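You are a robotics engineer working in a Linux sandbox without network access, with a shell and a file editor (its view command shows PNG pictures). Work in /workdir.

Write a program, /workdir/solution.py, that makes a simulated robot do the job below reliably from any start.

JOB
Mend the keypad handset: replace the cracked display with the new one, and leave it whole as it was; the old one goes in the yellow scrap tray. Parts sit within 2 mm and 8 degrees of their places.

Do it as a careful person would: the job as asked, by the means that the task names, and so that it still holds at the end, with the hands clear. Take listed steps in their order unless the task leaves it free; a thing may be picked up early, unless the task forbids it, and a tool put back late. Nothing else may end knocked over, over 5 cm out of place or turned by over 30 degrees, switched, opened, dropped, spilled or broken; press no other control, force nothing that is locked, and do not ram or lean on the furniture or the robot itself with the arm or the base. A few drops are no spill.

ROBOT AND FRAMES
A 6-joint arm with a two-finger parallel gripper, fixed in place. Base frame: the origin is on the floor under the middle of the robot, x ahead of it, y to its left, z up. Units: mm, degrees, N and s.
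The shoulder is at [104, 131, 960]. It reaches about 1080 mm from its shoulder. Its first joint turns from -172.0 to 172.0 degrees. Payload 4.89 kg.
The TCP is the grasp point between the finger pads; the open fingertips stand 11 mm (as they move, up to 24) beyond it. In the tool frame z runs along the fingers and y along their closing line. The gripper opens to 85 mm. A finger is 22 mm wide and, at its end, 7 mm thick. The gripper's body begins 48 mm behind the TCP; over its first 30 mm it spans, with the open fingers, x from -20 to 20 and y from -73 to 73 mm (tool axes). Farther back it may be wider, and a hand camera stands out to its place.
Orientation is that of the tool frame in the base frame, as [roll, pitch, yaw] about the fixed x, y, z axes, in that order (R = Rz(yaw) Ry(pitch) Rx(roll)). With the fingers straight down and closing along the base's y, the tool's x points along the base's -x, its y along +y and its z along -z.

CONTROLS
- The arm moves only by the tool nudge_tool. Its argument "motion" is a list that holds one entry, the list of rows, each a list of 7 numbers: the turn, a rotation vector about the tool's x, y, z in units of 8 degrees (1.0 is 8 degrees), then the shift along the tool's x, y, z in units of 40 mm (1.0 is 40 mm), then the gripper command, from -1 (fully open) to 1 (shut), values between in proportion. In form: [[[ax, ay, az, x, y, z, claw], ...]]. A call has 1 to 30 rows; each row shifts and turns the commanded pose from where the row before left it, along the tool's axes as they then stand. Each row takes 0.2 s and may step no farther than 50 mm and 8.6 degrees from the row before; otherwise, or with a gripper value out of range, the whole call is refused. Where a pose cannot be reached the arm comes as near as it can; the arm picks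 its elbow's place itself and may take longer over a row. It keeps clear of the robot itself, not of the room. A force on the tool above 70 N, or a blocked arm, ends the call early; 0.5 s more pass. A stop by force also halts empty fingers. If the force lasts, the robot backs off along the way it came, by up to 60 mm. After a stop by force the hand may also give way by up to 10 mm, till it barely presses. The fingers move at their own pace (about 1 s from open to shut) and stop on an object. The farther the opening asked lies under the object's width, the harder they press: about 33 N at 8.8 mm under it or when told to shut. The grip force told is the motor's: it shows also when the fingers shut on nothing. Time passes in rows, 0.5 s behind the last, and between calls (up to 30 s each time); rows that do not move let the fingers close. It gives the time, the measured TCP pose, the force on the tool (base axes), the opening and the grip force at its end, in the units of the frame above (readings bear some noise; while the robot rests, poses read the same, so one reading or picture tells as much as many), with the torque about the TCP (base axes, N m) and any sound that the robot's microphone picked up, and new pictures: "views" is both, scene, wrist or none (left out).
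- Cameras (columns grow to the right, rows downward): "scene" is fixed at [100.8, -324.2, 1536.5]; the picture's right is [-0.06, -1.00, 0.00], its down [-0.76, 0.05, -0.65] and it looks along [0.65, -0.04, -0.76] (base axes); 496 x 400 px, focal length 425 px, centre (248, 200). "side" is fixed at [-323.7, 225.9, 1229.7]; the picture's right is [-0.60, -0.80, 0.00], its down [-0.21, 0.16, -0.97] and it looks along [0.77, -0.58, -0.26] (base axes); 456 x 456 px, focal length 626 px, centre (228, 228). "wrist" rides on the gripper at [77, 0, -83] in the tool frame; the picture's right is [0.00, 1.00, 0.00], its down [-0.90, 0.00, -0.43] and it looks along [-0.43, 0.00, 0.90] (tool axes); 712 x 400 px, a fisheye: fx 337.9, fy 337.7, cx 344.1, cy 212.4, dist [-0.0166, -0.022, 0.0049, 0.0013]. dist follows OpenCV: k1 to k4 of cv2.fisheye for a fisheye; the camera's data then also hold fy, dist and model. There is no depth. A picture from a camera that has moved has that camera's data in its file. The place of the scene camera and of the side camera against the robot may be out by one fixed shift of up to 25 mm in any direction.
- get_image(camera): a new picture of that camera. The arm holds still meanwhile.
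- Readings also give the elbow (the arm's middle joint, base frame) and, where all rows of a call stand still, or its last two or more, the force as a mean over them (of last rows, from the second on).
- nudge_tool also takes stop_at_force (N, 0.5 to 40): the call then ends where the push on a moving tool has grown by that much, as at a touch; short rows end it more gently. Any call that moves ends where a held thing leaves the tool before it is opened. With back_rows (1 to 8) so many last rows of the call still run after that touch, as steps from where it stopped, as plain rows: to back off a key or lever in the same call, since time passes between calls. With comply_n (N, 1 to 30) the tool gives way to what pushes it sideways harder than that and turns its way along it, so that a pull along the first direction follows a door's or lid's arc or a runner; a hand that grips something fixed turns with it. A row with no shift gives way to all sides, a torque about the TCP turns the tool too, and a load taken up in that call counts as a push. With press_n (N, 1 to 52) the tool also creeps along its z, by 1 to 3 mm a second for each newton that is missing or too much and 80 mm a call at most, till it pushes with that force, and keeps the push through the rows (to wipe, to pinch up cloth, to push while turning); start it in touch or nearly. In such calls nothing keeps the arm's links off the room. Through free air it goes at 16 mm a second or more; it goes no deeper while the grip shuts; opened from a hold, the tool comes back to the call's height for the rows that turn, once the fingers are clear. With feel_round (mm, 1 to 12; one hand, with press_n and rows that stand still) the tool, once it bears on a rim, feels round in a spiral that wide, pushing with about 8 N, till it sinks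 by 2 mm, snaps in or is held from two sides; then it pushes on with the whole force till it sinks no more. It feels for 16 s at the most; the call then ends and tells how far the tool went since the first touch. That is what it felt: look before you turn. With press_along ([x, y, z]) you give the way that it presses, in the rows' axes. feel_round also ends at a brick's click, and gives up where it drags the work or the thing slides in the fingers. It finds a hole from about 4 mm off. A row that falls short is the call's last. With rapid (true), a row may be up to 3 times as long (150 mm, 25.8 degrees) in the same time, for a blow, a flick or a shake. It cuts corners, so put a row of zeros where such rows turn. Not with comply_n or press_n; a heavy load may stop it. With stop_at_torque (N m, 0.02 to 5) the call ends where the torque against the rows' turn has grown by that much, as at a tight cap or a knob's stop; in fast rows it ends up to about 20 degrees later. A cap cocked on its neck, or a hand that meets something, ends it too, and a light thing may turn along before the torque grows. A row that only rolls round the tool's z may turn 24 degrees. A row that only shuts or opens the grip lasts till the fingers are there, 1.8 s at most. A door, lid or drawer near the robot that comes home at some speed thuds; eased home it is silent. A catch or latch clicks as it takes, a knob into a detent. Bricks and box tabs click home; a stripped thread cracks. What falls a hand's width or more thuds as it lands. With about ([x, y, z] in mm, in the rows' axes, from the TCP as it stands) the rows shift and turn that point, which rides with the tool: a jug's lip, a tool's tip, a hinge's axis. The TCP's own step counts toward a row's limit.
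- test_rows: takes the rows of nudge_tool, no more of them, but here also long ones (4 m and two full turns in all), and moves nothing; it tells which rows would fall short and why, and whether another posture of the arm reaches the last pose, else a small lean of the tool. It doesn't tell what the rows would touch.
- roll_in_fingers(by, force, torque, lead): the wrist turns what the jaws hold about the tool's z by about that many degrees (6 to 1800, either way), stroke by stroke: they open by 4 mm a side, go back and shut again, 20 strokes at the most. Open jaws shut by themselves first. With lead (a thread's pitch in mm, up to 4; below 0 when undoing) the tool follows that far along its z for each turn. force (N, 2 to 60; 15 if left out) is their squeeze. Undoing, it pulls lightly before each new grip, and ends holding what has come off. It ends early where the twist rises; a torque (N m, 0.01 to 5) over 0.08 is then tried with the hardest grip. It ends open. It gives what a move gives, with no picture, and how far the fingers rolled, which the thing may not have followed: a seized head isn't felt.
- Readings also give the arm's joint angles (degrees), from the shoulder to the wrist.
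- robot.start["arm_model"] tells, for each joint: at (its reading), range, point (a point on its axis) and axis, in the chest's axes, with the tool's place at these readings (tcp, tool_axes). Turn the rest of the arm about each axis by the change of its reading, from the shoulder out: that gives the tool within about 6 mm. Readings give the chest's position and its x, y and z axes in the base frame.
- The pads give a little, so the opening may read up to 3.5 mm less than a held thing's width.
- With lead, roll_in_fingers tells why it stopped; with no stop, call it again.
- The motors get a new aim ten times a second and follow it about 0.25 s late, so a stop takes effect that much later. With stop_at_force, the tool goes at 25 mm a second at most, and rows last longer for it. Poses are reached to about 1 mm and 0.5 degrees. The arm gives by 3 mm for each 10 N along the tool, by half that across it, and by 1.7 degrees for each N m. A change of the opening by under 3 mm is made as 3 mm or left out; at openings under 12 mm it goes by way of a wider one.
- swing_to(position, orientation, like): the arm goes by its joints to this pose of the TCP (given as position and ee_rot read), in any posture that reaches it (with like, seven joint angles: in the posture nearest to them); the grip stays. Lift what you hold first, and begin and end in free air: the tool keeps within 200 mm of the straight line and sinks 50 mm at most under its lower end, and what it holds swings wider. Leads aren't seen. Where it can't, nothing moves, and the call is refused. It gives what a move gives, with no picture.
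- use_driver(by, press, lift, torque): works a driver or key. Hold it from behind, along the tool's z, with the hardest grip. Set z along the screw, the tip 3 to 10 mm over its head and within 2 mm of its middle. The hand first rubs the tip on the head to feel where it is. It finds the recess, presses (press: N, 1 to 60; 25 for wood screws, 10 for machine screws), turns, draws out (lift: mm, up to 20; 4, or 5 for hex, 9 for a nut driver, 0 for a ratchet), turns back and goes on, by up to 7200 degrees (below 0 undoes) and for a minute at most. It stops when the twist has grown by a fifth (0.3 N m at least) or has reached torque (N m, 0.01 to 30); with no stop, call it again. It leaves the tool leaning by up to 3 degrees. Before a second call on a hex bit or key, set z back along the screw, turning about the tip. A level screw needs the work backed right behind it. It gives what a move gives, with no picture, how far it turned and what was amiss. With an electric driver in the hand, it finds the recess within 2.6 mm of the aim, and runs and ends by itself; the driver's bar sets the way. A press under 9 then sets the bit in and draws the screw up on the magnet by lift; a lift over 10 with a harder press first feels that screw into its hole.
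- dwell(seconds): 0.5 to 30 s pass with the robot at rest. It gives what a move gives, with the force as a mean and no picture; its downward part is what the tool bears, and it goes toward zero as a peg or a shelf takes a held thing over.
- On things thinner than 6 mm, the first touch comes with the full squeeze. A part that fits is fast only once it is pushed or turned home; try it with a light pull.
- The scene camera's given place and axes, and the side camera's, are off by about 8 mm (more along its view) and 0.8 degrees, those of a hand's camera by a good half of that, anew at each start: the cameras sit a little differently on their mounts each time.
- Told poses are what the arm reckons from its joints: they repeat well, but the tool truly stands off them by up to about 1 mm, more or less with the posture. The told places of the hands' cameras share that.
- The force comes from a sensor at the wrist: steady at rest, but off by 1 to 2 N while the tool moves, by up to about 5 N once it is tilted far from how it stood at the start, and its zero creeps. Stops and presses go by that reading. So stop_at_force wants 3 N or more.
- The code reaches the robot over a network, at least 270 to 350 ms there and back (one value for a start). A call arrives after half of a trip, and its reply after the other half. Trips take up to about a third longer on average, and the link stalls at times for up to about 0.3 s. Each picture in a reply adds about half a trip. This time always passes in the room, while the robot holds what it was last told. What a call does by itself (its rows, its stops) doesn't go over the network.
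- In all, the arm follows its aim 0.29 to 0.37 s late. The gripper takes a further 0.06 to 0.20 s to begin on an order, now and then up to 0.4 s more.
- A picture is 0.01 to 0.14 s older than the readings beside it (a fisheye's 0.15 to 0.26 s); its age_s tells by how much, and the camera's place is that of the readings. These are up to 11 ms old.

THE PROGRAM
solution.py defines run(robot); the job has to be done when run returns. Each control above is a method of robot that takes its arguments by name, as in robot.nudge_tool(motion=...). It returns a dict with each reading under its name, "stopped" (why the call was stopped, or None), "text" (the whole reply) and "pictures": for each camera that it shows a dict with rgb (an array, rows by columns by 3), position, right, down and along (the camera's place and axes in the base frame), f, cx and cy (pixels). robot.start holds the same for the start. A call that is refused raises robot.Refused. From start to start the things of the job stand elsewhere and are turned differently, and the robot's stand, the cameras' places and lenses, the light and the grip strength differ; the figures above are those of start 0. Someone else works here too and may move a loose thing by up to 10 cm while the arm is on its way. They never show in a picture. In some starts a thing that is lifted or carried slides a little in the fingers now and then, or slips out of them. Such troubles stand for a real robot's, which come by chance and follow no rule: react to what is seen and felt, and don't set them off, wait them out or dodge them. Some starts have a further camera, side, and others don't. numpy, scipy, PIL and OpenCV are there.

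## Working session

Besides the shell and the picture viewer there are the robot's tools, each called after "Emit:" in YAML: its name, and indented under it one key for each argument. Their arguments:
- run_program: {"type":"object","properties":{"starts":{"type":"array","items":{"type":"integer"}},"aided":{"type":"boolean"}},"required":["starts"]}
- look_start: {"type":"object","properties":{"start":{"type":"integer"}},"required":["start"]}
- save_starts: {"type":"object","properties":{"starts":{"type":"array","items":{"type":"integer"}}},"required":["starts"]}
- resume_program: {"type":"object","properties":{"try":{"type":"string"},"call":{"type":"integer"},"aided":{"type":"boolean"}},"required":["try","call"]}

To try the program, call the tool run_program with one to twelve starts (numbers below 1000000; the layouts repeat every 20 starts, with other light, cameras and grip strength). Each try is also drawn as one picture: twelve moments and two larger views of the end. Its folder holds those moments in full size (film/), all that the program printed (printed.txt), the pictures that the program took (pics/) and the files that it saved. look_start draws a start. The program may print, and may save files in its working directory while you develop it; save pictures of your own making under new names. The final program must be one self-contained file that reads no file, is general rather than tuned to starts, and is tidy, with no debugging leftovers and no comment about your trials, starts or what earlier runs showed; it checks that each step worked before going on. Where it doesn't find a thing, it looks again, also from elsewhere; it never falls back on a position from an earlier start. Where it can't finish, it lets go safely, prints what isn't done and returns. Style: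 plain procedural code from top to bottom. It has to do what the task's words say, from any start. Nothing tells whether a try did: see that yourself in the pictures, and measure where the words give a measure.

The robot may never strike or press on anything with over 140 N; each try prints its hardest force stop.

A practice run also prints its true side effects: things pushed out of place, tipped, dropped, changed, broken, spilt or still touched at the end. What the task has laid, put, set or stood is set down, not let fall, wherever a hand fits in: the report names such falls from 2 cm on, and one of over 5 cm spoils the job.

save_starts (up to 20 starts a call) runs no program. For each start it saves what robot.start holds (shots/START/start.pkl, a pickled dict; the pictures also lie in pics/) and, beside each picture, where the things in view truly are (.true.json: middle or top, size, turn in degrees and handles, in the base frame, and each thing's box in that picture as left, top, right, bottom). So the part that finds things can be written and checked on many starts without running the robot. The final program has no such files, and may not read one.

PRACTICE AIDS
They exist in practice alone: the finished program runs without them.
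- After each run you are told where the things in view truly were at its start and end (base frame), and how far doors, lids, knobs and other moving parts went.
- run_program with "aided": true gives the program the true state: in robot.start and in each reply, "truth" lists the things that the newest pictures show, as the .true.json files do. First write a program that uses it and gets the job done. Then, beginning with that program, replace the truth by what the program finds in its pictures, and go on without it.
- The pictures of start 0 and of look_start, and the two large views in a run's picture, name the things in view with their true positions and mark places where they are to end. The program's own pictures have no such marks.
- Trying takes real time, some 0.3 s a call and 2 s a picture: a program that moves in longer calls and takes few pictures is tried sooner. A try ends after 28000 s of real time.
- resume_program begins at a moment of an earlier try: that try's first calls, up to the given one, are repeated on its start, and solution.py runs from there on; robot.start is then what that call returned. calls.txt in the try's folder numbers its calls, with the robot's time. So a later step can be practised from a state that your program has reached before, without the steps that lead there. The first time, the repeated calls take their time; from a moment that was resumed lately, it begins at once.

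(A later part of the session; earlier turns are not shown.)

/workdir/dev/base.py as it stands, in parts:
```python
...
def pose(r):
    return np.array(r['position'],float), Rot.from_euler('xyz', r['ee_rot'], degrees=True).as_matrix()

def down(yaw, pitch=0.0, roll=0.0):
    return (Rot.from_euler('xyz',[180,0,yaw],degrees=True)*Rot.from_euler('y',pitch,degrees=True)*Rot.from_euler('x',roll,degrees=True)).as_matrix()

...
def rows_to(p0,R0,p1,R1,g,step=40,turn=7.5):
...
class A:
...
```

Emit:
run_program:
  starts: [0]
  aided: true

```text
start 0: the program ran to its end; ended at 91 s after 58 calls; force stops 0; side effects: none; picture: runs/003_start0/film.png
truly, at the start (base frame, mm): rubber keypad middle [635.0, -444.0, 769.0], turned 180.0 degrees; new display middle [525.0, -418.0, 752.0], turned -177.0 degrees; white display bezel middle [635.0, -496.0, 768.0], turned 180.0 degrees; clear display window middle [635.0, -496.0, 771.0], turned 180.0 degrees; red front cover middle [635.0, -473.0, 769.0], turned 180.0 degrees; cracked display middle [635.0, -496.0, 767.0], turned 180.0 degrees; scrap top [790.0, -398.0, 747.0], turned 180.0 degrees
truly, at the end (base frame, mm): rubber keypad middle [635.0, -445.0, 769.0], turned 180.0 degrees; new display middle [525.0, -418.0, 752.0], turned -177.0 degrees; white display bezel middle [635.0, -496.0, 768.0], turned 180.0 degrees; clear display window middle [635.0, -496.0, 771.0], turned 180.0 degrees; red front cover middle [635.0, -473.0, 769.0], turned 180.0 degrees; cracked display middle [635.0, -496.0, 767.0], turned 180.0 degrees; scrap top [790.0, -398.0, 747.0], turned 180.0 degrees; clamped keypad handset middle [635.0, -473.0, 755.0], turned 180.0 degrees; green parts mat middle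 [635.0, -463.0, 745.0], turned 180.0 degrees; yellow scrap tray middle [790.0, -398.0, 752.0], turned 180.0 degrees; keypad handset leaflet middle [606.0, -755.0, 873.0], turned -172.0 degrees
ommanded pose now lies on the row's line, as far along as the tool got
[729.4, -519.4, 765.8] [0.4, -0.4, 0.3]
gap 20
t 74.9 p [730.5, -519.7, 774.7] rot [180.0, 0.0, 90.0] F [-0.6, 0.0, -0.5] T [-0.01, -0.07, -0.02] gap 20.3 0.0 stop None {}
t 76.0 p [730.5, -519.7, 774.7] rot [180.0, 0.0, 90.0] F [-0.1, 0.3, -0.4] T [-0.05, -0.01, -0.03] gap 20.3 0.1 stop None {}
t 79.8 p [730.5, -520.0, 766.5] rot [180.0, 0.0, 90.0] F [-0.2, 0.4, 0.6] T [-0.06, -0.04, 0.01] gap 20.3 0.2 stop stopped in row 12: the force on the tool changed by as much as was asked; the commanded pose now lies on the row's line, as far along as the tool got {}
time_s: 79.8
position: [730.5, -520.0, 766.5]
ee_rot: [180.0, 0.0, 90.0]
contact_force: [-0.2, 0.4, 0.6]
wrist_torque: [-0.06, -0.04, 0.01]
finger_gap: 20.3
grasp_force: 0.2
joint angles: [-46.9, 62.1, 0.0, 50.4, 112.5, 90.0, 43.1]
elbow: [322.2, -269.0, 1159.1]
joints allow a turn about the tool's z of: [130.0, -210.0]
chest position: [0.0, 0.1, 960.1]
chest axes: [[1.0, 0.0, 0.0], [0.0, 1.0, 0.0], [0.0, 0.0, 1.0]]
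stopped in row 12: the force on the tool changed by as much as was asked; the commanded pose now lies on the row's line, as far along as the tool got
[730.5, -519.9, 766.5] [-0.3, 0.3, -0.1]
gap 0
t 83.0 p [729.2, -519.6, 775.0] rot [-179.9, 0.0, 90.0] F [0.4, 0.1, 0.0] T [-0.03, 0.06, 0.0] gap 0.0 26.4 stop None {}
t 84.2 p [729.2, -519.6, 775.1] rot [-179.9, 0.0, 90.0] F [0.2, 0.2, -0.2] T [-0.03, 0.01, 0.0] gap 0.0 26.7 stop None {}
t 88.0 p [729.6, -519.8, 766.4] rot [-179.9, 0.0, 90.0] F [-0.4, 0.3, 0.8] T [-0.05, -0.06, 0.02] gap 0.0 23.2 stop stopped in row 12: the force on the tool changed by as much as was asked; the commanded pose now lies on the row's line, as far along as the tool got {}
time_s: 88.0
position: [729.6, -519.8, 766.4]
ee_rot: [-179.9, 0.0, 90.0]
contact_force: [-0.4, 0.3, 0.8]
wrist_torque: [-0.05, -0.06, 0.02]
finger_gap: 0.0
grasp_force: 23.2
joint angles: [-46.9, 62.1, 0.0, 50.6, 112.6, 90.0, 43.1]
elbow: [322.0, -269.1, 1159.1]
joints allow a turn about the tool's z of: [130.0, -210.0]
chest position: [0.0, 0.1, 960.1]
chest axes: [[1.0, 0.0, 0.0], [0.0, 1.0, 0.0], [0.0, 0.0, 1.0]]
stopped in row 12: the force on the tool changed by as much as was asked; the commanded pose now lies on the row's line, as far along as the tool got
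[729.6, -519.8, 766.4] [-0.5, 0.2, 0.4]
t 90.5 p [729.7, -520.0, 799.9] rot [180.0, 0.0, 90.0] F [-0.7, 0.4, -0.4] T [-0.06, -0.11, 0.01] gap 0.0 26.6 stop None {}
```

```bash
cd /workdir; grep -E "^(t |gap|zero|correct|small|touch|\[)" runs/003_start0/printed.txt | cut -c1-170
```

```text
t 3.7 p [700.4, -450.0, 899.9] rot [180.0, 0.0, 90.0] F [0.2, 0.5, -0.4] T [-0.09, 0.01, 0.02] gap 85.1 0.1 stop None {}
t 5.5 p [729.6, -520.1, 800.2] rot [180.0, -0.1, 90.0] F [0.4, -0.3, 0.1] T [0.03, 0.1, 0.02] gap 85.1 0.1 stop None {}
zero rows
t 6.7 p [729.5, -520.0, 800.1] rot [180.0, 0.0, 90.0] F [0.3, 0.1, 0.0] T [-0.02, 0.09, 0.01] gap 85.1 0.2 stop None {}
t 7.8 p [729.5, -520.0, 800.1] rot [180.0, 0.0, 90.0] F [0.1, -0.2, -0.1] T [0.0, 0.06, 0.0] gap 85.1 0.1 stop None {}
correct
t 9.0 p [729.5, -520.0, 800.1] rot [180.0, 0.0, 90.0] F [-0.1, -0.1, 0.1] T [0.0, 0.03, 0.02] gap 85.1 0.0 stop None {}
t 10.2 p [730.4, -520.1, 800.1] rot [180.0, 0.0, 90.0] F [0.1, 0.1, 0.2] T [-0.03, 0.05, -0.01] gap 85.1 0.1 stop None {}
t 11.4 p [730.4, -520.1, 800.1] rot [180.0, 0.0, 90.0] F [-0.1, 0.2, 0.3] T [-0.03, 0.03, -0.01] gap 85.1 0.0 stop None {}
t 12.6 p [729.4, -520.2, 798.9] rot [180.0, 0.0, 90.0] F [0.6, -0.1, 0.2] T [0.02, 0.12, 0.01] gap 85.1 0.1 stop None {}
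small steps
t 13.8 p [729.6, -519.3, 799.0] rot [180.0, 0.0, 90.0] F [0.4, 0.2, 0.3] T [-0.05, 0.08, 0.0] gap 85.1 0.1 stop None {}
t 15.0 p [729.5, -519.3, 799.0] rot [180.0, 0.0, 90.0] F [0.3, 0.0, 0.0] T [-0.02, 0.07, 0.01] gap 85.1 0.2 stop None {}
t 16.2 p [729.5, -519.3, 799.0] rot [180.0, 0.0, 90.0] F [0.4, 0.0, 0.0] T [-0.02, 0.09, 0.0] gap 85.1 0.1 stop None {}
t 17.4 p [729.5, -519.3, 799.0] rot [180.0, 0.0, 90.0] F [0.5, 0.0, 0.1] T [-0.01, 0.1, 0.01] gap 85.1 0.1 stop None {}
t 18.5 p [729.5, -519.3, 799.0] rot [180.0, 0.0, 90.0] F [0.0, 0.0, 0.2] T [-0.02, 0.03, 0.01] gap 85.1 0.1 stop None {}
t 19.7 p [729.5, -519.3, 799.0] rot [180.0, 0.0, 90.0] F [0.1, 0.2, 0.2] T [-0.04, 0.03, 0.01] gap 85.1 0.1 stop None {}
t 20.9 p [729.5, -519.3, 799.0] rot [180.0, 0.0, 90.0] F [0.1, -0.3, 0.3] T [0.02, 0.03, 0.01] gap 85.1 0.1 stop None {}
t 22.1 p [729.5, -519.3, 799.0] rot [180.0, 0.0, 90.0] F [0.2, -0.1, 0.2] T [-0.01, 0.06, 0.01] gap 85.1 0.1 stop None {}
t 23.3 p [729.5, -519.3, 799.0] rot [180.0, 0.0, 90.0] F [0.2, -0.1, 0.2] T [0.0, 0.06, 0.01] gap 85.1 0.2 stop None {}
t 24.5 p [729.5, -519.3, 799.0] rot [180.0, 0.0, 90.0] F [0.1, 0.0, -0.1] T [-0.03, 0.05, 0.01] gap 85.1 0.1 stop None {}
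t 25.7 p [729.5, -519.3, 799.0] rot [180.0, 0.0, 90.0] F [0.4, 0.2, 0.2] T [-0.04, 0.09, 0.01] gap 85.1 0.1 stop None {}
t 26.9 p [729.5, -519.3, 799.0] rot [180.0, 0.0, 90.0] F [0.2, 0.2, 0.2] T [-0.05, 0.05, 0.01] gap 85.1 0.0 stop None {}
t 28.0 p [729.5, -519.3, 799.0] rot [180.0, 0.0, 90.0] F [0.2, 0.2, 0.0] T [-0.04, 0.05, 0.0] gap 85.1 0.0 stop None {}
t 29.2 p [729.5, -519.3, 799.0] rot [180.0, 0.0, 90.0] F [0.1, -0.1, 0.3] T [0.0, 0.04, 0.01] gap 85.1 0.0 stop None {}
touch
gap 85
t 30.4 p [730.1, -520.3, 775.9] rot [180.0, 0.0, 90.0] F [0.0, 0.0, 0.3] T [-0.03, -0.01, 0.03] gap 85.1 0.0 stop None {}
t 31.6 p [730.2, -520.2, 775.7] rot [180.0, 0.0, 90.0] F [-0.2, 0.1, 0.5] T [-0.03, -0.05, 0.03] gap 85.1 0.1 stop None {}
t 36.7 p [730.5, -520.2, 761.4] rot [-179.9, 0.0, 90.1] F [0.0, 0.7, 1.3] T [-0.13, 0.02, 0.02] gap 85.1 0.4 stop stopped in row 18: the force on the tool changed by as m
[730.4, -520.2, 761.4] [-0.2, 0.9, 0.9]
gap 60
t 39.8 p [730.2, -520.4, 774.7] rot [180.0, 0.0, 90.0] F [-0.3, 0.3, 0.0] T [-0.06, -0.03, 0.0] gap 60.5 0.0 stop None {}
t 41.0 p [730.2, -520.4, 774.7] rot [180.0, 0.0, 90.0] F [-0.3, 0.6, -0.2] T [-0.1, -0.04, 0.01] gap 60.5 0.0 stop None {}
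t 45.5 p [730.3, -520.6, 763.1] rot [-179.9, 0.0, 90.0] F [-0.4, 0.2, 1.1] T [-0.07, -0.02, 0.02] gap 60.5 0.3 stop stopped in row 15: the force on the tool changed by as
[730.4, -520.6, 763.2] [-0.3, 0.6, 0.7]
gap 48
t 48.9 p [729.2, -519.6, 774.6] rot [180.0, 0.0, 90.0] F [-0.2, 0.0, -0.5] T [-0.01, -0.03, 0.01] gap 48.4 0.1 stop None {}
t 50.1 p [729.2, -519.6, 774.6] rot [180.0, 0.0, 90.0] F [-0.1, -0.2, -0.5] T [0.02, -0.01, 0.01] gap 48.4 0.0 stop None {}
t 54.5 p [729.9, -519.9, 763.7] rot [180.0, 0.0, 90.0] F [-0.1, -0.8, 0.9] T [0.07, -0.01, 0.0] gap 48.4 0.1 stop stopped in row 15: the force on the tool changed by as m
[729.9, -519.9, 763.7] [-0.2, -0.4, 0.6]
gap 40
t 57.6 p [729.5, -519.8, 774.4] rot [180.0, 0.0, 90.0] F [-0.4, 0.2, -0.6] T [-0.02, -0.05, 0.0] gap 40.3 0.0 stop None {}
t 58.8 p [729.5, -519.8, 774.4] rot [180.0, 0.0, 90.0] F [-0.7, 0.1, -0.2] T [-0.02, -0.09, 0.0] gap 40.3 0.1 stop None {}
t 63.2 p [730.0, -520.2, 764.9] rot [180.0, 0.0, 90.0] F [-0.1, 0.4, 0.7] T [-0.1, 0.0, 0.0] gap 40.3 0.0 stop stopped in row 14: the force on the tool changed by as much
[730.0, -520.2, 764.9] [-0.4, 0.6, 0.3]
gap 34
t 66.4 p [730.0, -519.5, 775.1] rot [180.0, 0.0, 90.0] F [-0.5, 0.7, 0.0] T [-0.13, -0.07, -0.02] gap 33.7 0.0 stop None {}
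t 67.6 p [730.0, -519.5, 775.1] rot [180.0, 0.0, 90.0] F [-0.3, 0.6, 0.2] T [-0.1, -0.04, -0.02] gap 33.7 0.1 stop None {}
t 71.7 p [729.4, -519.4, 765.8] rot [180.0, 0.0, 90.0] F [0.2, -0.4, 0.7] T [0.01, 0.04, 0.0] gap 33.7 0.0 stop stopped in row 13: the force on the tool changed by as muc
[729.4, -519.4, 765.8] [0.4, -0.4, 0.3]
gap 20
t 74.9 p [730.5, -519.7, 774.7] rot [180.0, 0.0, 90.0] F [-0.6, 0.0, -0.5] T [-0.01, -0.07, -0.02] gap 20.3 0.0 stop None {}
t 76.0 p [730.5, -519.7, 774.7] rot [180.0, 0.0, 90.0] F [-0.1, 0.3, -0.4] T [-0.05, -0.01, -0.03] gap 20.3 0.1 stop None {}
t 79.8 p [730.5, -520.0, 766.5] rot [180.0, 0.0, 90.0] F [-0.2, 0.4, 0.6] T [-0.06, -0.04, 0.01] gap 20.3 0.2 stop stopped in row 12: the force on the tool changed by as 
[730.5, -519.9, 766.5] [-0.3, 0.3, -0.1]
gap 0
t 83.0 p [729.2, -519.6, 775.0] rot [-179.9, 0.0, 90.0] F [0.4, 0.1, 0.0] T [-0.03, 0.06, 0.0] gap 0.0 26.4 stop None {}
t 84.2 p [729.2, -519.6, 775.1] rot [-179.9, 0.0, 90.0] F [0.2, 0.2, -0.2] T [-0.03, 0.01, 0.0] gap 0.0 26.7 stop None {}
t 88.0 p [729.6, -519.8, 766.4] rot [-179.9, 0.0, 90.0] F [-0.4, 0.3, 0.8] T [-0.05, -0.06, 0.02] gap 0.0 23.2 stop stopped in row 12: the force on the tool changed by as
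[729.6, -519.8, 766.4] [-0.5, 0.2, 0.4]
t 90.5 p [729.7, -520.0, 799.9] rot [180.0, 0.0, 90.0] F [-0.7, 0.4, -0.4] T [-0.06, -0.11, 0.01] gap 0.0 26.6 stop None {}
```

```bash
cd /workdir; cat > dev/e3.py <<'EOF'
def run(robot):
    a=A(robot)
    cp,cR=pose(robot.start)
    def mv(p,R,tag='',extra=0,**k):
        nonlocal cp,cR
        rows=rows_to(cp,cR,np.array(p,float),R,a.g,k.pop('step',40))+[[0]*6+[a.g]]*extra
        r=robot.nudge_tool(motion=[rows],**k)
        cp,cR=np.array(p,float),R
        q,Q=pose(r)
        print(tag,len(rows),'t',r['time_s'],'cmd',np.round(cp,2),'err',np.round(q-cp,2),'rot',np.round(Rot.from_matrix(Q@cR.T).as_rotvec(degrees=True),2))
    mv([700,-450,900],down(90))
    T=np.array([730,-520,800.])
    mv(T,down(90))
    for s in (0.2,0.4,0.6,1.0,2.0,5.0):
        for i in range(1,6): mv(T+[s*i,0,0],down(90),'x%.1f'%s)
        mv(T,down(90),'back')
    for s in (0.5,1.0,3.0):
        for i in range(1,6): mv(T+[0,0,s*i],down(90),'z%.1f'%s)
        mv(T,down(90),'back')
    for i in range(6):
        mv(T+[0,0,10],down(90),'up'); mv(T,down(90),'slowdown',step=1)
    for i in range(6):
        mv(T+[0,0,10],down(90),'up'); mv(T,down(90),'stopdown',step=1,stop_at_force=5)
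    for i in range(4):
        mv(T+[0,0,10],down(90),'up'); mv(T,down(90),'extra',extra=3)
EOF
cat dev/base.py dev/e3.py > solution.py
```

```text
(no output)
```

Emit:
run_program:
  starts: [0]

```text
start 0: the program ran to its end; ended at 132 s after 88 calls; force stops 0; side effects: none; picture: runs/004_start0/film.png
truly, at the start (base frame, mm): rubber keypad middle [635.0, -444.0, 769.0], turned 180.0 degrees; new display middle [525.0, -418.0, 752.0], turned -177.0 degrees; white display bezel middle [635.0, -496.0, 768.0], turned 180.0 degrees; clear display window middle [635.0, -496.0, 771.0], turned 180.0 degrees; red front cover middle [635.0, -473.0, 769.0], turned 180.0 degrees; cracked display middle [635.0, -496.0, 767.0], turned 180.0 degrees; scrap top [790.0, -398.0, 747.0], turned 180.0 degrees
truly, at the end (base frame, mm): rubber keypad middle [635.0, -444.0, 769.0], turned 180.0 degrees; new display middle [525.0, -418.0, 752.0], turned -177.0 degrees; white display bezel middle [635.0, -496.0, 768.0], turned 180.0 degrees; clear display window middle [635.0, -496.0, 771.0], turned 180.0 degrees; red front cover middle [635.0, -473.0, 769.0], turned 180.0 degrees; cracked display middle [635.0, -496.0, 767.0], turned 180.0 degrees; scrap top [790.0, -398.0, 747.0], turned 180.0 degrees; clamped keypad handset middle [635.0, -473.0, 755.0], turned 180.0 degrees; green parts mat middle [635.0, -463.0, 745.0], turned 180.0 degrees; yellow scrap tray middle [790.0, -398.0, 752.0], turned 180.0 degrees; keypad handset leaflet middle [606.0, -755.0, 873.0], turned -172.0 degrees
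[ 730. -520.  800.] err [0.2 0.6 0.2] rot [ 0.1 -0.2  0.2]
up 1 t 75.0 cmd [ 730. -520.  810.] err [ 0.1  0.6 -0.6] rot [ 0.1 -0.2  0.2]
slowdown 10 t 78.0 cmd [ 730. -520.  800.] err [ 0.3  0.4 -0.4] rot [ 0.1 -0.2  0.2]
up 1 t 79.2 cmd [ 730. -520.  810.] err [-0.1 -0.3  0.1] rot [ 0.1 -0.2  0.2]
slowdown 10 t 82.2 cmd [ 730. -520.  800.] err [ 0.  -0.1 -0.3] rot [ 0.1 -0.2  0.2]
up 1 t 83.4 cmd [ 730. -520.  810.] err [ 0.1 -0.2  0.2] rot [ 0.1 -0.2  0.2]
slowdown 10 t 86.3 cmd [ 730. -520.  800.] err [-0.2 -0.2 -0.1] rot [ 0.1 -0.2  0.2]
up 1 t 87.5 cmd [ 730. -520.  810.] err [0.2 0.  0.1] rot [ 0.1 -0.2  0.2]
slowdown 10 t 90.5 cmd [ 730. -520.  800.] err [-0.1  0.   0.2] rot [ 0.1 -0.2  0.2]
up 1 t 91.7 cmd [ 730. -520.  810.] err [-0.3 -0.1 -0.2] rot [ 0.1 -0.2  0.2]
slowdown 10 t 94.7 cmd [ 730. -520.  800.] err [-0.2  0.3  0.5] rot [ 0.1 -0.2  0.2]
up 1 t 95.9 cmd [ 730. -520.  810.] err [-0.2  0.3  0. ] rot [ 0.  -0.3  0.2]
stopdown 10 t 98.9 cmd [ 730. -520.  800.] err [-0.2  0.3  0.3] rot [ 0.1 -0.2  0.2]
up 1 t 100.0 cmd [ 730. -520.  810.] err [-0.3  0.4 -0.3] rot [ 0.1 -0.2  0.2]
stopdown 10 t 103.0 cmd [ 730. -520.  800.] err [-0.4  0.2  0.5] rot [ 0.1 -0.2  0.2]
up 1 t 104.2 cmd [ 730. -520.  810.] err [-0.1  0.5 -0.3] rot [ 0.1 -0.2  0.2]
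stopdown 10 t 107.2 cmd [ 730. -520.  800.] err [-0.3 -0.6  0.4] rot [ 0.1 -0.2  0.2]
up 1 t 108.3 cmd [ 730. -520.  810.] err [-0.3  0.3  0. ] rot [ 0.1 -0.2  0.2]
stopdown 10 t 111.3 cmd [ 730. -520.  800.] err [-0.5  0.4  0.3] rot [ 0.1 -0.2  0.2]
up 1 t 112.5 cmd [ 730. -520.  810.] err [-0.4  0.3  0.2] rot [ 0.1 -0.3  0.2]
stopdown 10 t 115.5 cmd [ 730. -520.  800.] err [-0.7  0.6 -0.3] rot [ 0.1 -0.2  0.2]
up 1 t 116.7 cmd [ 730. -520.  810.] err [-0.3  0.3  0.2] rot [ 0.1 -0.3  0.2]
stopdown 10 t 119.7 cmd [ 730. -520.  800.] err [-0.5  0.4  0. ] rot [ 0.1 -0.2  0.2]
up 1 t 120.8 cmd [ 730. -520.  810.] err [-0.2  0.4  0.1] rot [ 0.1 -0.2  0.2]
extra 4 t 122.6 cmd [ 730. -520.  800.] err [-0.4  0.4  0.1] rot [ 0.1 -0.2  0.2]
up 1 t 123.8 cmd [ 730. -520.  810.] err [-0.1  0.1  0.3] rot [ 0.  -0.3  0.2]
extra 4 t 125.6 cmd [ 730. -520.  800.] err [-0.2  0.2 -0.2] rot [ 0.1 -0.2  0.2]
up 1 t 126.8 cmd [ 730. -520.  810.] err [-0.1  0.3 -0.1] rot [ 0.1 -0.2  0.2]
extra 4 t 128.6 cmd [ 730. -520.  800.] err [-0.1  0.4 -0.2] rot [ 0.1 -0.2  0.2]
up 1 t 129.8 cmd [ 730. -520.  810.] err [0.  0.3 0.4] rot [ 0.1 -0.2  0.2]
extra 4 t 131.5 cmd [ 730. -520.  800.] err [-0.1  0.5 -0.3] rot [ 0.1 -0.2  0.2]
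```

```bash
cd /workdir; cat runs/004_start0/printed.txt | cut -c1-120
```

```text
 13 t 3.4 cmd [ 700. -450.  900.] err [ 0.5 -0.1 -0.9] rot [ 0.3 -0.1  0.1]
 4 t 5.2 cmd [ 730. -520.  800.] err [ 0.2 -0.4 -0.1] rot [ 0.2 -0.1  0.2]
x0.2 1 t 6.4 cmd [ 730.2 -520.   800. ] err [-0.1 -0.2 -0.1] rot [ 0.1 -0.2  0.2]
x0.2 1 t 7.6 cmd [ 730.4 -520.   800. ] err [-0.3 -0.2 -0.1] rot [ 0.1 -0.2  0.2]
x0.2 1 t 8.8 cmd [ 730.6 -520.   800. ] err [-0.5 -0.2 -0.1] rot [ 0.1 -0.2  0.2]
x0.2 1 t 9.9 cmd [ 730.8 -520.   800. ] err [ 0.3 -0.3  0. ] rot [ 0.1 -0.2  0.2]
x0.2 1 t 11.2 cmd [ 731. -520.  800.] err [ 0.  -0.2 -0.1] rot [ 0.1 -0.2  0.2]
back 1 t 12.4 cmd [ 730. -520.  800.] err [ 0.  -0.4 -0.3] rot [ 0.1 -0.2  0.2]
x0.4 1 t 13.6 cmd [ 730.4 -520.   800. ] err [-0.3 -0.4 -0.3] rot [ 0.1 -0.2  0.2]
x0.4 1 t 14.8 cmd [ 730.8 -520.   800. ] err [ 0.4 -0.3  0.1] rot [ 0.1 -0.2  0.2]
x0.4 1 t 16.0 cmd [ 731.2 -520.   800. ] err [-0.1 -0.3  0. ] rot [ 0.1 -0.2  0.2]
x0.4 1 t 17.2 cmd [ 731.6 -520.   800. ] err [-0.5 -0.3  0. ] rot [ 0.1 -0.2  0.2]
x0.4 1 t 18.4 cmd [ 732. -520.  800.] err [ 0.1 -0.3 -0.2] rot [ 0.1 -0.2  0.2]
back 1 t 19.6 cmd [ 730. -520.  800.] err [-0.1 -0.3 -0.3] rot [ 0.1 -0.2  0.2]
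x0.6 1 t 20.7 cmd [ 730.6 -520.   800. ] err [-0.6 -0.3 -0.1] rot [ 0.1 -0.2  0.2]
x0.6 1 t 21.9 cmd [ 731.2 -520.   800. ] err [ 0.1  0.  -0.2] rot [ 0.1 -0.2  0.2]
x0.6 1 t 23.1 cmd [ 731.8 -520.   800. ] err [ 0.5 -0.6  0.1] rot [ 0.1 -0.2  0.2]
x0.6 1 t 24.3 cmd [ 732.4 -520.   800. ] err [-0.2 -0.5  0. ] rot [ 0.1 -0.2  0.2]
x0.6 1 t 25.4 cmd [ 733. -520.  800.] err [ 0.3 -0.2  0. ] rot [ 0.1 -0.2  0.2]
back 1 t 26.6 cmd [ 730. -520.  800.] err [ 0.  -0.3 -0.1] rot [ 0.1 -0.2  0.2]
x1.0 1 t 27.8 cmd [ 731. -520.  800.] err [ 0.3 -0.4  0.2] rot [ 0.1 -0.2  0.2]
x1.0 1 t 29.0 cmd [ 732. -520.  800.] err [ 0.2 -0.2  0. ] rot [ 0.1 -0.2  0.2]
x1.0 1 t 30.2 cmd [ 733. -520.  800.] err [ 0.3 -0.1  0. ] rot [ 0.1 -0.2  0.2]
x1.0 1 t 31.4 cmd [ 734. -520.  800.] err [ 0.1 -0.1 -0.2] rot [ 0.1 -0.2  0.2]
x1.0 1 t 32.5 cmd [ 735. -520.  800.] err [ 0.2 -0.3 -0.1] rot [ 0.1 -0.2  0.2]
back 1 t 33.7 cmd [ 730. -520.  800.] err [ 0.   0.1 -0.4] rot [ 0.1 -0.2  0.2]
x2.0 1 t 34.9 cmd [ 732. -520.  800.] err [0.  0.1 0. ] rot [ 0.1 -0.2  0.2]
x2.0 1 t 36.1 cmd [ 734. -520.  800.] err [-0.1  0.  -0.2] rot [ 0.1 -0.2  0.2]
x2.0 1 t 37.3 cmd [ 736. -520.  800.] err [ 0.1 -0.2 -0.3] rot [ 0.1 -0.2  0.2]
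x2.0 1 t 38.5 cmd [ 738. -520.  800.] err [-0.1 -0.3 -0.2] rot [ 0.1 -0.2  0.2]
x2.0 1 t 39.7 cmd [ 740. -520.  800.] err [ 0.1 -0.5 -0.1] rot [ 0.1 -0.2  0.2]
back 1 t 40.8 cmd [ 730. -520.  800.] err [-0.7  0.5 -0.5] rot [ 0.1 -0.3  0.2]
x5.0 1 t 42.0 cmd [ 735. -520.  800.] err [ 0.   0.2 -0.3] rot [ 0.1 -0.2  0.2]
x5.0 1 t 43.2 cmd [ 740. -520.  800.] err [ 0.1  0.6 -0.1] rot [ 0.1 -0.2  0.2]
x5.0 1 t 44.4 cmd [ 745. -520.  800.] err [-0.3  0.   0.3] rot [ 0.1 -0.2  0.2]
x5.0 1 t 45.6 cmd [ 750. -520.  800.] err [ 0.1 -0.2  0. ] rot [ 0.1 -0.2  0.2]
x5.0 1 t 46.9 cmd [ 755. -520.  800.] err [-0.6  0.6 -0.1] rot [ 0.1 -0.2  0.2]
back 1 t 48.1 cmd [ 730. -520.  800.] err [ 0.3  0.3 -0.5] rot [ 0.1 -0.3  0.2]
z0.5 1 t 49.3 cmd [ 730.  -520.   800.5] err [0.  0.4 0.1] rot [ 0.1 -0.2  0.2]
z0.5 1 t 50.5 cmd [ 730. -520.  801.] err [ 0.   0.3 -0.4] rot [ 0.1 -0.2  0.2]
z0.5 1 t 51.7 cmd [ 730.  -520.   801.5] err [0.2 0.3 0.1] rot [ 0.1 -0.2  0.2]
z0.5 1 t 52.9 cmd [ 730. -520.  802.] err [ 0.2  0.3 -0.4] rot [ 0.1 -0.2  0.2]
z0.5 1 t 54.0 cmd [ 730.  -520.   802.5] err [0.2 0.4 0.1] rot [ 0.1 -0.2  0.2]
back 1 t 55.2 cmd [ 730. -520.  800.] err [-0.1  0.6  0. ] rot [ 0.1 -0.2  0.2]
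z1.0 1 t 56.4 cmd [ 730. -520.  801.] err [0.4 0.6 0. ] rot [ 0.1 -0.2  0.2]
z1.0 1 t 57.6 cmd [ 730. -520.  802.] err [0.1 0.6 0. ] rot [ 0.1 -0.2  0.2]
z1.0 1 t 58.8 cmd [ 730. -520.  803.] err [0.  0.5 0. ] rot [ 0.1 -0.2  0.2]
z1.0 1 t 60.0 cmd [ 730. -520.  804.] err [0.2 0.5 0. ] rot [ 0.1 -0.2  0.2]
z1.0 1 t 61.2 cmd [ 730. -520.  805.] err [0.2 0.6 0.1] rot [ 0.1 -0.2  0.2]
back 1 t 62.4 cmd [ 730. -520.  800.] err [ 0.2  0.5 -0.2] rot [ 0.1 -0.2  0.2]
z3.0 1 t 63.6 cmd [ 730. -520.  803.] err [ 0.2  0.4 -0.2] rot [ 0.1 -0.2  0.2]
z3.0 1 t 64.8 cmd [ 730. -520.  806.] err [ 0.2  0.5 -0.3] rot [ 0.1 -0.2  0.2]
z3.0 1 t 66.0 cmd [ 730. -520.  809.] err [ 0.1  0.5 -0.1] rot [ 0.1 -0.2  0.2]
z3.0 1 t 67.1 cmd [ 730. -520.  812.] err [0.3 0.5 0.2] rot [ 0.1 -0.2  0.2]
z3.0 1 t 68.5 cmd [ 730. -520.  815.] err [0.2 0.6 0.3] rot [ 0.1 -0.2  0.2]
back 1 t 69.7 cmd [ 730. -520.  800.] err [0.3 0.3 0.4] rot [ 0.1 -0.2  0.2]
up 1 t 70.8 cmd [ 730. -520.  810.] err [ 0.4  0.3 -0.5] rot [ 0.1 -0.2  0.2]
slowdown 10 t 73.8 cmd [ 730. -520.  800.] err [0.2 0.6 0.2] rot [ 0.1 -0.2  0.2]
up 1 t 75.0 cmd [ 730. -520.  810.] err [ 0.1  0.6 -0.6] rot [ 0.1 -0.2  0.2]
slowdown 10 t 78.0 cmd [ 730. -520.  800.] err [ 0.3  0.4 -0.4] rot [ 0.1 -0.2  0.2]
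up 1 t 79.2 cmd [ 730. -520.  810.] err [-0.1 -0.3  0.1] rot [ 0.1 -0.2  0.2]
slowdown 10 t 82.2 cmd [ 730. -520.  800.] err [ 0.  -0.1 -0.3] rot [ 0.1 -0.2  0.2]
up 1 t 83.4 cmd [ 730. -520.  810.] err [ 0.1 -0.2  0.2] rot [ 0.1 -0.2  0.2]
slowdown 10 t 86.3 cmd [ 730. -520.  800.] err [-0.2 -0.2 -0.1] rot [ 0.1 -0.2  0.2]
up 1 t 87.5 cmd [ 730. -520.  810.] err [0.2 0.  0.1] rot [ 0.1 -0.2  0.2]
slowdown 10 t 90.5 cmd [ 730. -520.  800.] err [-0.1  0.   0.2] rot [ 0.1 -0.2  0.2]
up 1 t 91.7 cmd [ 730. -520.  810.] err [-0.3 -0.1 -0.2] rot [ 0.1 -0.2  0.2]
slowdown 10 t 94.7 cmd [ 730. -520.  800.] err [-0.2  0.3  0.5] rot [ 0.1 -0.2  0.2]
up 1 t 95.9 cmd [ 730. -520.  810.] err [-0.2  0.3  0. ] rot [ 0.  -0.3  0.2]
stopdown 10 t 98.9 cmd [ 730. -520.  800.] err [-0.2  0.3  0.3] rot [ 0.1 -0.2  0.2]
up 1 t 100.0 cmd [ 730. -520.  810.] err [-0.3  0.4 -0.3] rot [ 0.1 -0.2  0.2]
stopdown 10 t 103.0 cmd [ 730. -520.  800.] err [-0.4  0.2  0.5] rot [ 0.1 -0.2  0.2]
up 1 t 104.2 cmd [ 730. -520.  810.] err [-0.1  0.5 -0.3] rot [ 0.1 -0.2  0.2]
stopdown 10 t 107.2 cmd [ 730. -520.  800.] err [-0.3 -0.6  0.4] rot [ 0.1 -0.2  0.2]
up 1 t 108.3 cmd [ 730. -520.  810.] err [-0.3  0.3  0. ] rot [ 0.1 -0.2  0.2]
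stopdown 10 t 111.3 cmd [ 730. -520.  800.] err [-0.5  0.4  0.3] rot [ 0.1 -0.2  0.2]
up 1 t 112.5 cmd [ 730. -520.  810.] err [-0.4  0.3  0.2] rot [ 0.1 -0.3  0.2]
stopdown 10 t 115.5 cmd [ 730. -520.  800.] err [-0.7  0.6 -0.3] rot [ 0.1 -0.2  0.2]
up 1 t 116.7 cmd [ 730. -520.  810.] err [-0.3  0.3  0.2] rot [ 0.1 -0.3  0.2]
stopdown 10 t 119.7 cmd [ 730. -520.  800.] err [-0.5  0.4  0. ] rot [ 0.1 -0.2  0.2]
up 1 t 120.8 cmd [ 730. -520.  810.] err [-0.2  0.4  0.1] rot [ 0.1 -0.2  0.2]
extra 4 t 122.6 cmd [ 730. -520.  800.] err [-0.4  0.4  0.1] rot [ 0.1 -0.2  0.2]
up 1 t 123.8 cmd [ 730. -520.  810.] err [-0.1  0.1  0.3] rot [ 0.  -0.3  0.2]
extra 4 t 125.6 cmd [ 730. -520.  800.] err [-0.2  0.2 -0.2] rot [ 0.1 -0.2  0.2]
up 1 t 126.8 cmd [ 730. -520.  810.] err [-0.1  0.3 -0.1] rot [ 0.1 -0.2  0.2]
extra 4 t 128.6 cmd [ 730. -520.  800.] err [-0.1  0.4 -0.2] rot [ 0.1 -0.2  0.2]
up 1 t 129.8 cmd [ 730. -520.  810.] err [0.  0.3 0.4] rot [ 0.1 -0.2  0.2]
extra 4 t 131.5 cmd [ 730. -520.  800.] err [-0.1  0.5 -0.3] rot [ 0.1 -0.2  0.2]
```

```bash
cd /workdir; cat > dev/vis.py <<'EOF'
import numpy as np, cv2, pickle
from scipy.spatial.transform import Rotation as Rot
def project(pic,P):
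    P=np.asarray(P,float); d=P-pic['position']
    x,y,z=d@pic['right'],d@pic['down'],d@pic['along']
    if 'dist' in pic:
        r=np.hypot(x,y)+1e-9; t=np.arctan2(r,z); k=pic['dist']; t2=t*t
        td=t*(1+t2*(k[0]+t2*(k[1]+t2*(k[2]+t2*k[3]))))
        return np.stack([pic['cx']+pic['f']*td*x/r,pic['cy']+pic['fy']*td*y/r],-1)
    return np.stack([pic['cx']+pic['f']*x/z,pic['cy']+pic['f']*y/z],-1)
def ortho(pic,c,half,res=0.125,grid=10):
    # picture: right = -x, up = -y
    xs=c[0]-np.arange(-half[0],half[0],res); ys=c[1]+np.arange(-half[1],half[1],res)
    X,Y=np.meshgrid(xs,ys); uv=project(pic,np.stack([X,Y,np.full_like(X,c[2])],-1)).astype(np.float32)
    im=cv2.remap(pic['rgb'][:,:,::-1],uv[...,0],uv[...,1],cv2.INTER_CUBIC)
    im=np.ascontiguousarray(im)
    if grid:
        for g in np.arange(-300,300,grid):
            u=int(round((half[0]-g)/res)); v=int(round((half[1]+g)/res))
            cv2.line(im,(u,0),(u,10),(0,255,255),1); cv2.putText(im,'%d'%g,(u-8,22),0,0.35,(0,255,255))
            cv2.line(im,(0,v),(10,v),(0,255,255),1); cv2.putText(im,'%d'%g,(12,v+4),0,0.35,(0,255,255))
            for h in np.arange(-300,300,grid): cv2.circle(im,(u,int(round((half[1]+h)/res))),1,(0,255,255),-1)
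    return im
def load(f): return pickle.load(open(f,'rb'))
EOF
python3 -c "
import sys; sys.path.insert(0,'dev')
from vis import *
d=load('runs/002_start0/r0.pkl')
a=ortho(d['pic'],[635-150,-473,750],[100,120],0.2)
cv2.imwrite('pics/o.png',a)
"
```

```text
(no output)
```

View /workdir/pics/o.png

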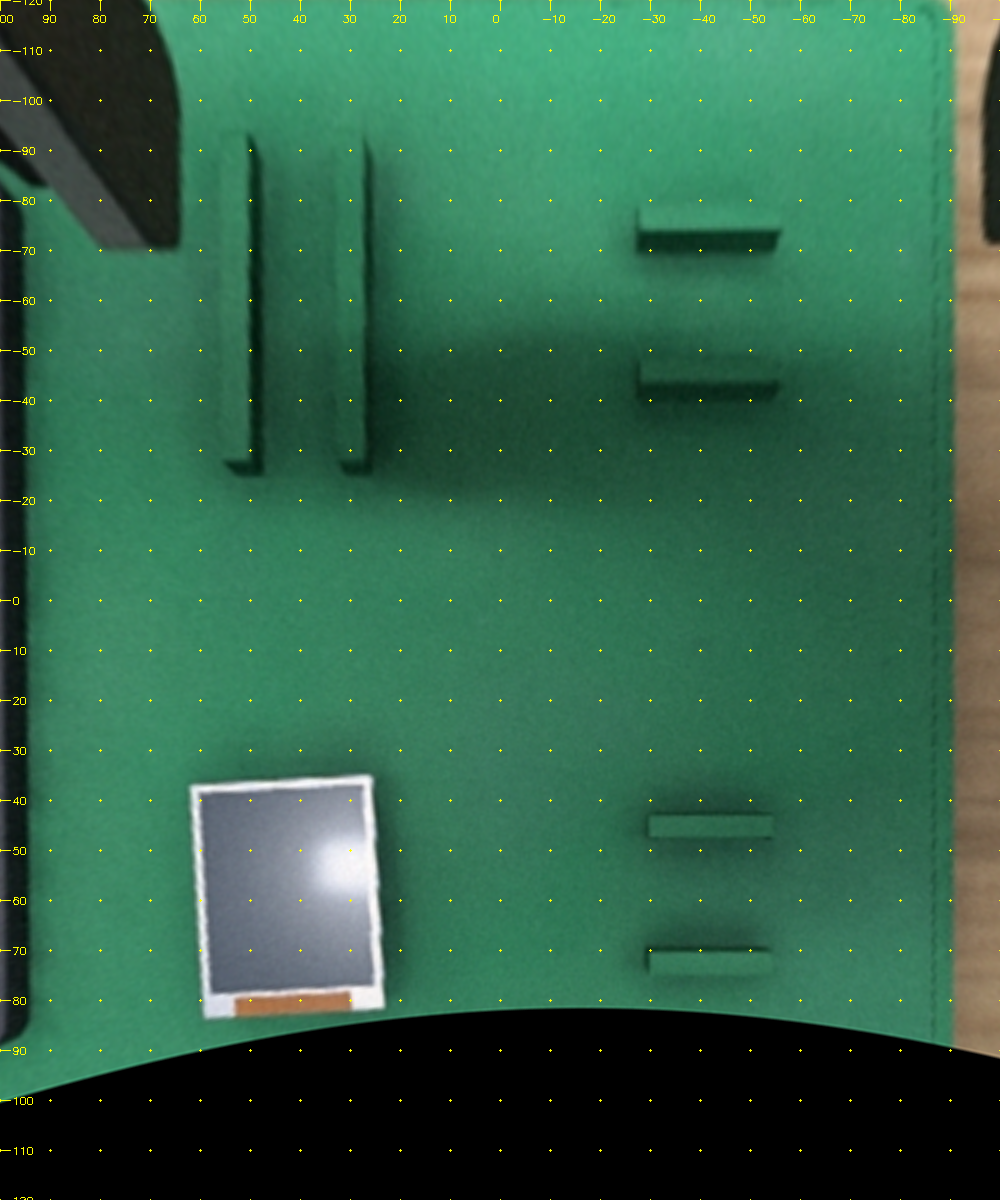

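```bash
cd /workdir; cat > dev/base.py <<'EOF'
import numpy as np, cv2, pickle
from scipy.spatial.transform import Rotation as Rot

def pose(r):
    return np.array(r['position'],float), Rot.from_euler('xyz', r['ee_rot'], degrees=True).as_matrix()

def down(yaw, pitch=0.0, roll=0.0):
    return (Rot.from_euler('xyz',[180,0,yaw],degrees=True)*Rot.from_euler('y',pitch,degrees=True)*Rot.from_euler('x',roll,degrees=True)).as_matrix()

def claw(gap): return float(np.clip(1-2*gap/85.0,-1,1))
def tip(gap): return -33.4+np.sqrt(57.15**2-(gap/2-6)**2)

def rows_to(p0,R0,p1,R1,g,step=40,turn=7.5):
    rv=Rot.from_matrix(R0.T@R1).as_rotvec(degrees=True)
    n=int(max(1,np.ceil(np.linalg.norm(p1-p0)/step-1e-6),np.ceil(np.linalg.norm(rv)/turn)))
    rows=[];R=R0
    for i in range(n):
        d=R.T@(p1-p0)/n
        rows.append([*(rv/n/8),*(d/40),g])
        R=R@Rot.from_rotvec(rv/n,degrees=True).as_matrix()
    return [[float(v) for v in r] for r in rows]

KNOWN=('time_s','position','ee_rot','contact_force','wrist_torque','finger_gap','grasp_force','joint angles','elbow','joints allow','chest')
class A:
    def __init__(s,robot,gap=85):
        s.robot=robot; s.r=robot.start; s.g=claw(gap); s.p,s.R=pose(s.r); s.n=0
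    def show(s,tag=''):
        r=s.r
        extra=[l[:90] for l in r['text'].split('\n') if not l.startswith(KNOWN)]
        print('#%d'%s.n,tag,'t',r['time_s'],'p',r['position'],'rot',r['ee_rot'],'F',r['contact_force'],'T',r['wrist_torque'],'gap',r['finger_gap'],r['grasp_force'],extra if extra else '')
    def call(s,rows,tag='',**k):
        s.r=s.robot.nudge_tool(motion=[rows],**k); s.n+=1
        s.show(tag)
        if s.r['stopped'] or 'press_n' in k or 'comply_n' in k: s.p,s.R=pose(s.r)
        return s.r
    def go(s,p,R=None,step=40,gap=None,tag='',**k):
        if gap is not None: s.g=claw(gap)
        if R is None: R=s.R
        p=np.array(p,float)
        rows=rows_to(s.p,s.R,p,R,s.g,step)
        while len(rows)>30:
            s.call(rows[:30],**k); rows=rows[30:]
            if s.r['stopped']: return s.r
        s.p,s.R=p,R
        return s.call(rows,tag,**k)
    def dz(s,d,**k): return s.go(s.p+[0,0,d],**k)
    def exact(s,p,R,tol=0.3):
        p=np.array(p,float)
        s.go(p,R)
        for i in range(6):
            q,Q=pose(s.r)
            if np.abs(q-p)[:2].max()<=tol: break
            s.p=s.p+0.5*(q-s.p)
            s.go(p+[0,0,1.0*((i+1)%2)],R)
    def grip(s,gap,**k):
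        s.g=claw(gap)
        return s.call([[0,0,0,0,0,0,s.g]],'grip',**k)
    def truth(s,names=None):
        r=s.robot.get_image(camera='wrist'); s.n+=1
        for t in r.get('truth',[]):
            if 'centre' in t and any(w in t['name'] for w in ('display','cover','rubber')): print('     ',t['name'],t['centre'],t['yaw'],t['tilt'],t['foot_top_z'])
    def shot(s,name,cam='wrist',tr=False):
        r=s.robot.get_image(camera=cam); s.n+=1
        pic=r['pictures'][cam]
        d={k:v for k,v in s.r.items() if k!='pictures'}
        d.update({k:v for k,v in r.items() if k!='pictures'})
        d['pic']=pic
        pickle.dump(d,open(name+'.pkl','wb'))
        cv2.imwrite(name+'.png',pic['rgb'][:,:,::-1])
        if tr:
          for t in r.get('truth',[]):
            if 'centre' in t and any(w in t['name'] for w in ('display','cover','rubber')): print('     ',t['name'],t['centre'],t['yaw'],t['tilt'],t['foot_top_z'])
        return d
EOF
cat > dev/e4.py <<'EOF'
def run(robot):
    a=A(robot); D=down(90)
    a.go([635,-450,900],D,gap=60)
    a.exact([635,-473,805],D)
    a.go([635,-473,766.5+tip(48)],D,step=3,stop_at_force=5)
    a.shot('c0')
    a.grip(38)
    a.shot('c1')
    for i in range(8): a.dz(1.5,step=0.75)
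    a.shot('c2',tr=True)
    a.go([635,-473,830],D,step=10)
    a.shot('c3',tr=True)
    a.go([770,-525,830],D)
    a.go([770,-525,772],D,step=20)
    a.go([770,-525,760],D,step=1,stop_at_force=4)
    a.grip(58)
    a.go([770,-525,820],D)
    a.shot('c4',tr=True)
    a.go([635,-500,805],D,gap=85); a.shot('w0',tr=True)
    a.go([635,-520,800],down(90,20)); a.shot('w1')
    a.go([635,-496,800],down(180)); a.shot('w2')
    a.go([670,-496,800],down(180,-30)); a.shot('w3')
    a.go([635,-496,840],D)
EOF
cat dev/base.py dev/e4.py > solution.py
```

```text
(no output)
```

Emit:
run_program:
  starts: [0]
  aided: true

```text
start 0: the program ran to its end; ended at 49 s after 32 calls; force stops 0; side effects: none; picture: runs/005_start0/film.png
truly, at the start (base frame, mm): rubber keypad middle [635.0, -444.0, 769.0], turned 180.0 degrees; new display middle [525.0, -418.0, 752.0], turned -177.0 degrees; white display bezel middle [635.0, -496.0, 768.0], turned 180.0 degrees; clear display window middle [635.0, -496.0, 771.0], turned 180.0 degrees; red front cover middle [635.0, -473.0, 769.0], turned 180.0 degrees; cracked display middle [635.0, -496.0, 767.0], turned 180.0 degrees; scrap top [790.0, -398.0, 747.0], turned 180.0 degrees
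truly, at the end (base frame, mm): rubber keypad middle [635.0, -444.0, 769.0], turned -180.0 degrees; new display middle [525.0, -418.0, 752.0], turned -177.0 degrees; white display bezel middle [635.0, -496.0, 768.0], turned -180.0 degrees; clear display window middle [635.0, -496.0, 771.0], turned -180.0 degrees; red front cover middle [771.0, -525.0, 747.0], turned -180.0 degrees; cracked display middle [635.0, -496.0, 767.0], turned -180.0 degrees; scrap top [790.0, -398.0, 747.0], turned 180.0 degrees; clamped keypad handset middle [635.0, -473.0, 755.0], turned -180.0 degrees; green parts mat middle [635.0, -463.0, 745.0], turned -180.0 degrees; yellow scrap tray middle [790.0, -398.0, 752.0], turned 180.0 degrees; keypad handset leaflet middle [606.0, -755.0, 873.0], turned -172.0 degrees
.0]
      new display [525.0, -418.0, 752.0] -177.0 0 [750.0, 754.0]
      white display bezel [635.0, -496.0, 768.0] -180.0 0 [765.0, 771.0]
      clear display window [635.0, -496.0, 771.0] -180.0 0 [770.0, 772.0]
      red front cover [635.0, -473.0, 813.0] -180.0 0 [809.0, 817.0]
      cracked display [635.0, -496.0, 767.0] -180.0 0 [765.0, 769.0]
#18  t 25.8 p [770.5, -524.7, 831.3] rot [-179.8, -0.2, 90.2] F [-0.5, -0.1, -0.4] T [-0.02, -0.06, 0.01] gap 48.1 28.4 
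#19  t 27.4 p [770.1, -525.1, 773.5] rot [-179.9, -0.2, 90.2] F [-0.2, 0.4, -0.2] T [-0.08, -0.03, 0.01] gap 48.1 28.5 
#20  t 30.6 p [770.2, -525.1, 765.7] rot [-179.9, -0.2, 90.2] F [-0.3, 0.2, 1.1] T [-0.04, -0.01, 0.03] gap 48.1 28.4 ['stopped in row 11: the force on the tool changed by as much as was asked; the commanded po']
#21 grip t 32.1 p [770.2, -525.1, 765.7] rot [-179.9, -0.2, 90.2] F [-0.2, -0.1, 0.4] T [-0.01, -0.02, 0.04] gap 58.0 0.1 ['mean force: [-0.22, -0.07, 0.34]']
#22  t 33.5 p [770.0, -525.0, 819.8] rot [179.7, 0.3, 89.6] F [-0.7, 0.1, -0.6] T [-0.05, -0.09, 0.01] gap 58.0 0.2 
      rubber keypad [635.0, -444.0, 769.0] -180.0 0 [765.0, 774.0]
      new display [525.0, -418.0, 752.0] -177.0 0 [750.0, 754.0]
      white display bezel [635.0, -496.0, 768.0] -180.0 0 [765.0, 771.0]
      clear display window [635.0, -496.0, 771.0] -180.0 0 [770.0, 772.0]
      red front cover [771.0, -525.0, 747.0] -180.0 0 [743.0, 752.0]
      cracked display [635.0, -496.0, 767.0] -180.0 0 [765.0, 769.0]
#24  t 35.9 p [634.9, -500.2, 805.1] rot [179.5, 0.3, 89.7] F [0.1, 0.1, -0.3] T [0.0, 0.02, 0.01] gap 84.8 0.1 
      rubber keypad [635.0, -444.0, 769.0] -180.0 0 [765.0, 774.0]
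      new display [525.0, -418.0, 752.0] -177.0 0 [750.0, 754.0]
      white display bezel [635.0, -496.0, 768.0] -180.0 0 [765.0, 771.0]
      clear display window [635.0, -496.0, 771.0] -180.0 0 [770.0, 772.0]
      red front cover [771.0, -525.0, 747.0] -180.0 0 [743.0, 752.0]
      cracked display [635.0, -496.0, 767.0] -180.0 0 [765.0, 769.0]
#26  t 38.0 p [634.9, -519.8, 799.7] rot [179.8, -19.7, 89.8] F [0.4, 0.3, 0.1] T [-0.08, 0.09, -0.01] gap 84.8 0.0 
#28  t 42.2 p [634.9, -495.9, 799.9] rot [-179.6, 0.0, 180.0] F [0.3, 0.6, 0.0] T [-0.08, 0.06, 0.02] gap 84.8 0.1 
#30  t 44.6 p [670.2, -496.2, 799.8] rot [-179.7, 29.9, 179.8] F [-0.3, -0.2, -0.3] T [0.04, -0.09, 0.05] gap 84.8 0.0 
#32  t 48.7 p [634.7, -496.1, 839.6] rot [-180.0, 0.3, 89.9] F [0.0, 0.3, 0.1] T [-0.05, 0.01, -0.01] gap 84.8 0.0
```

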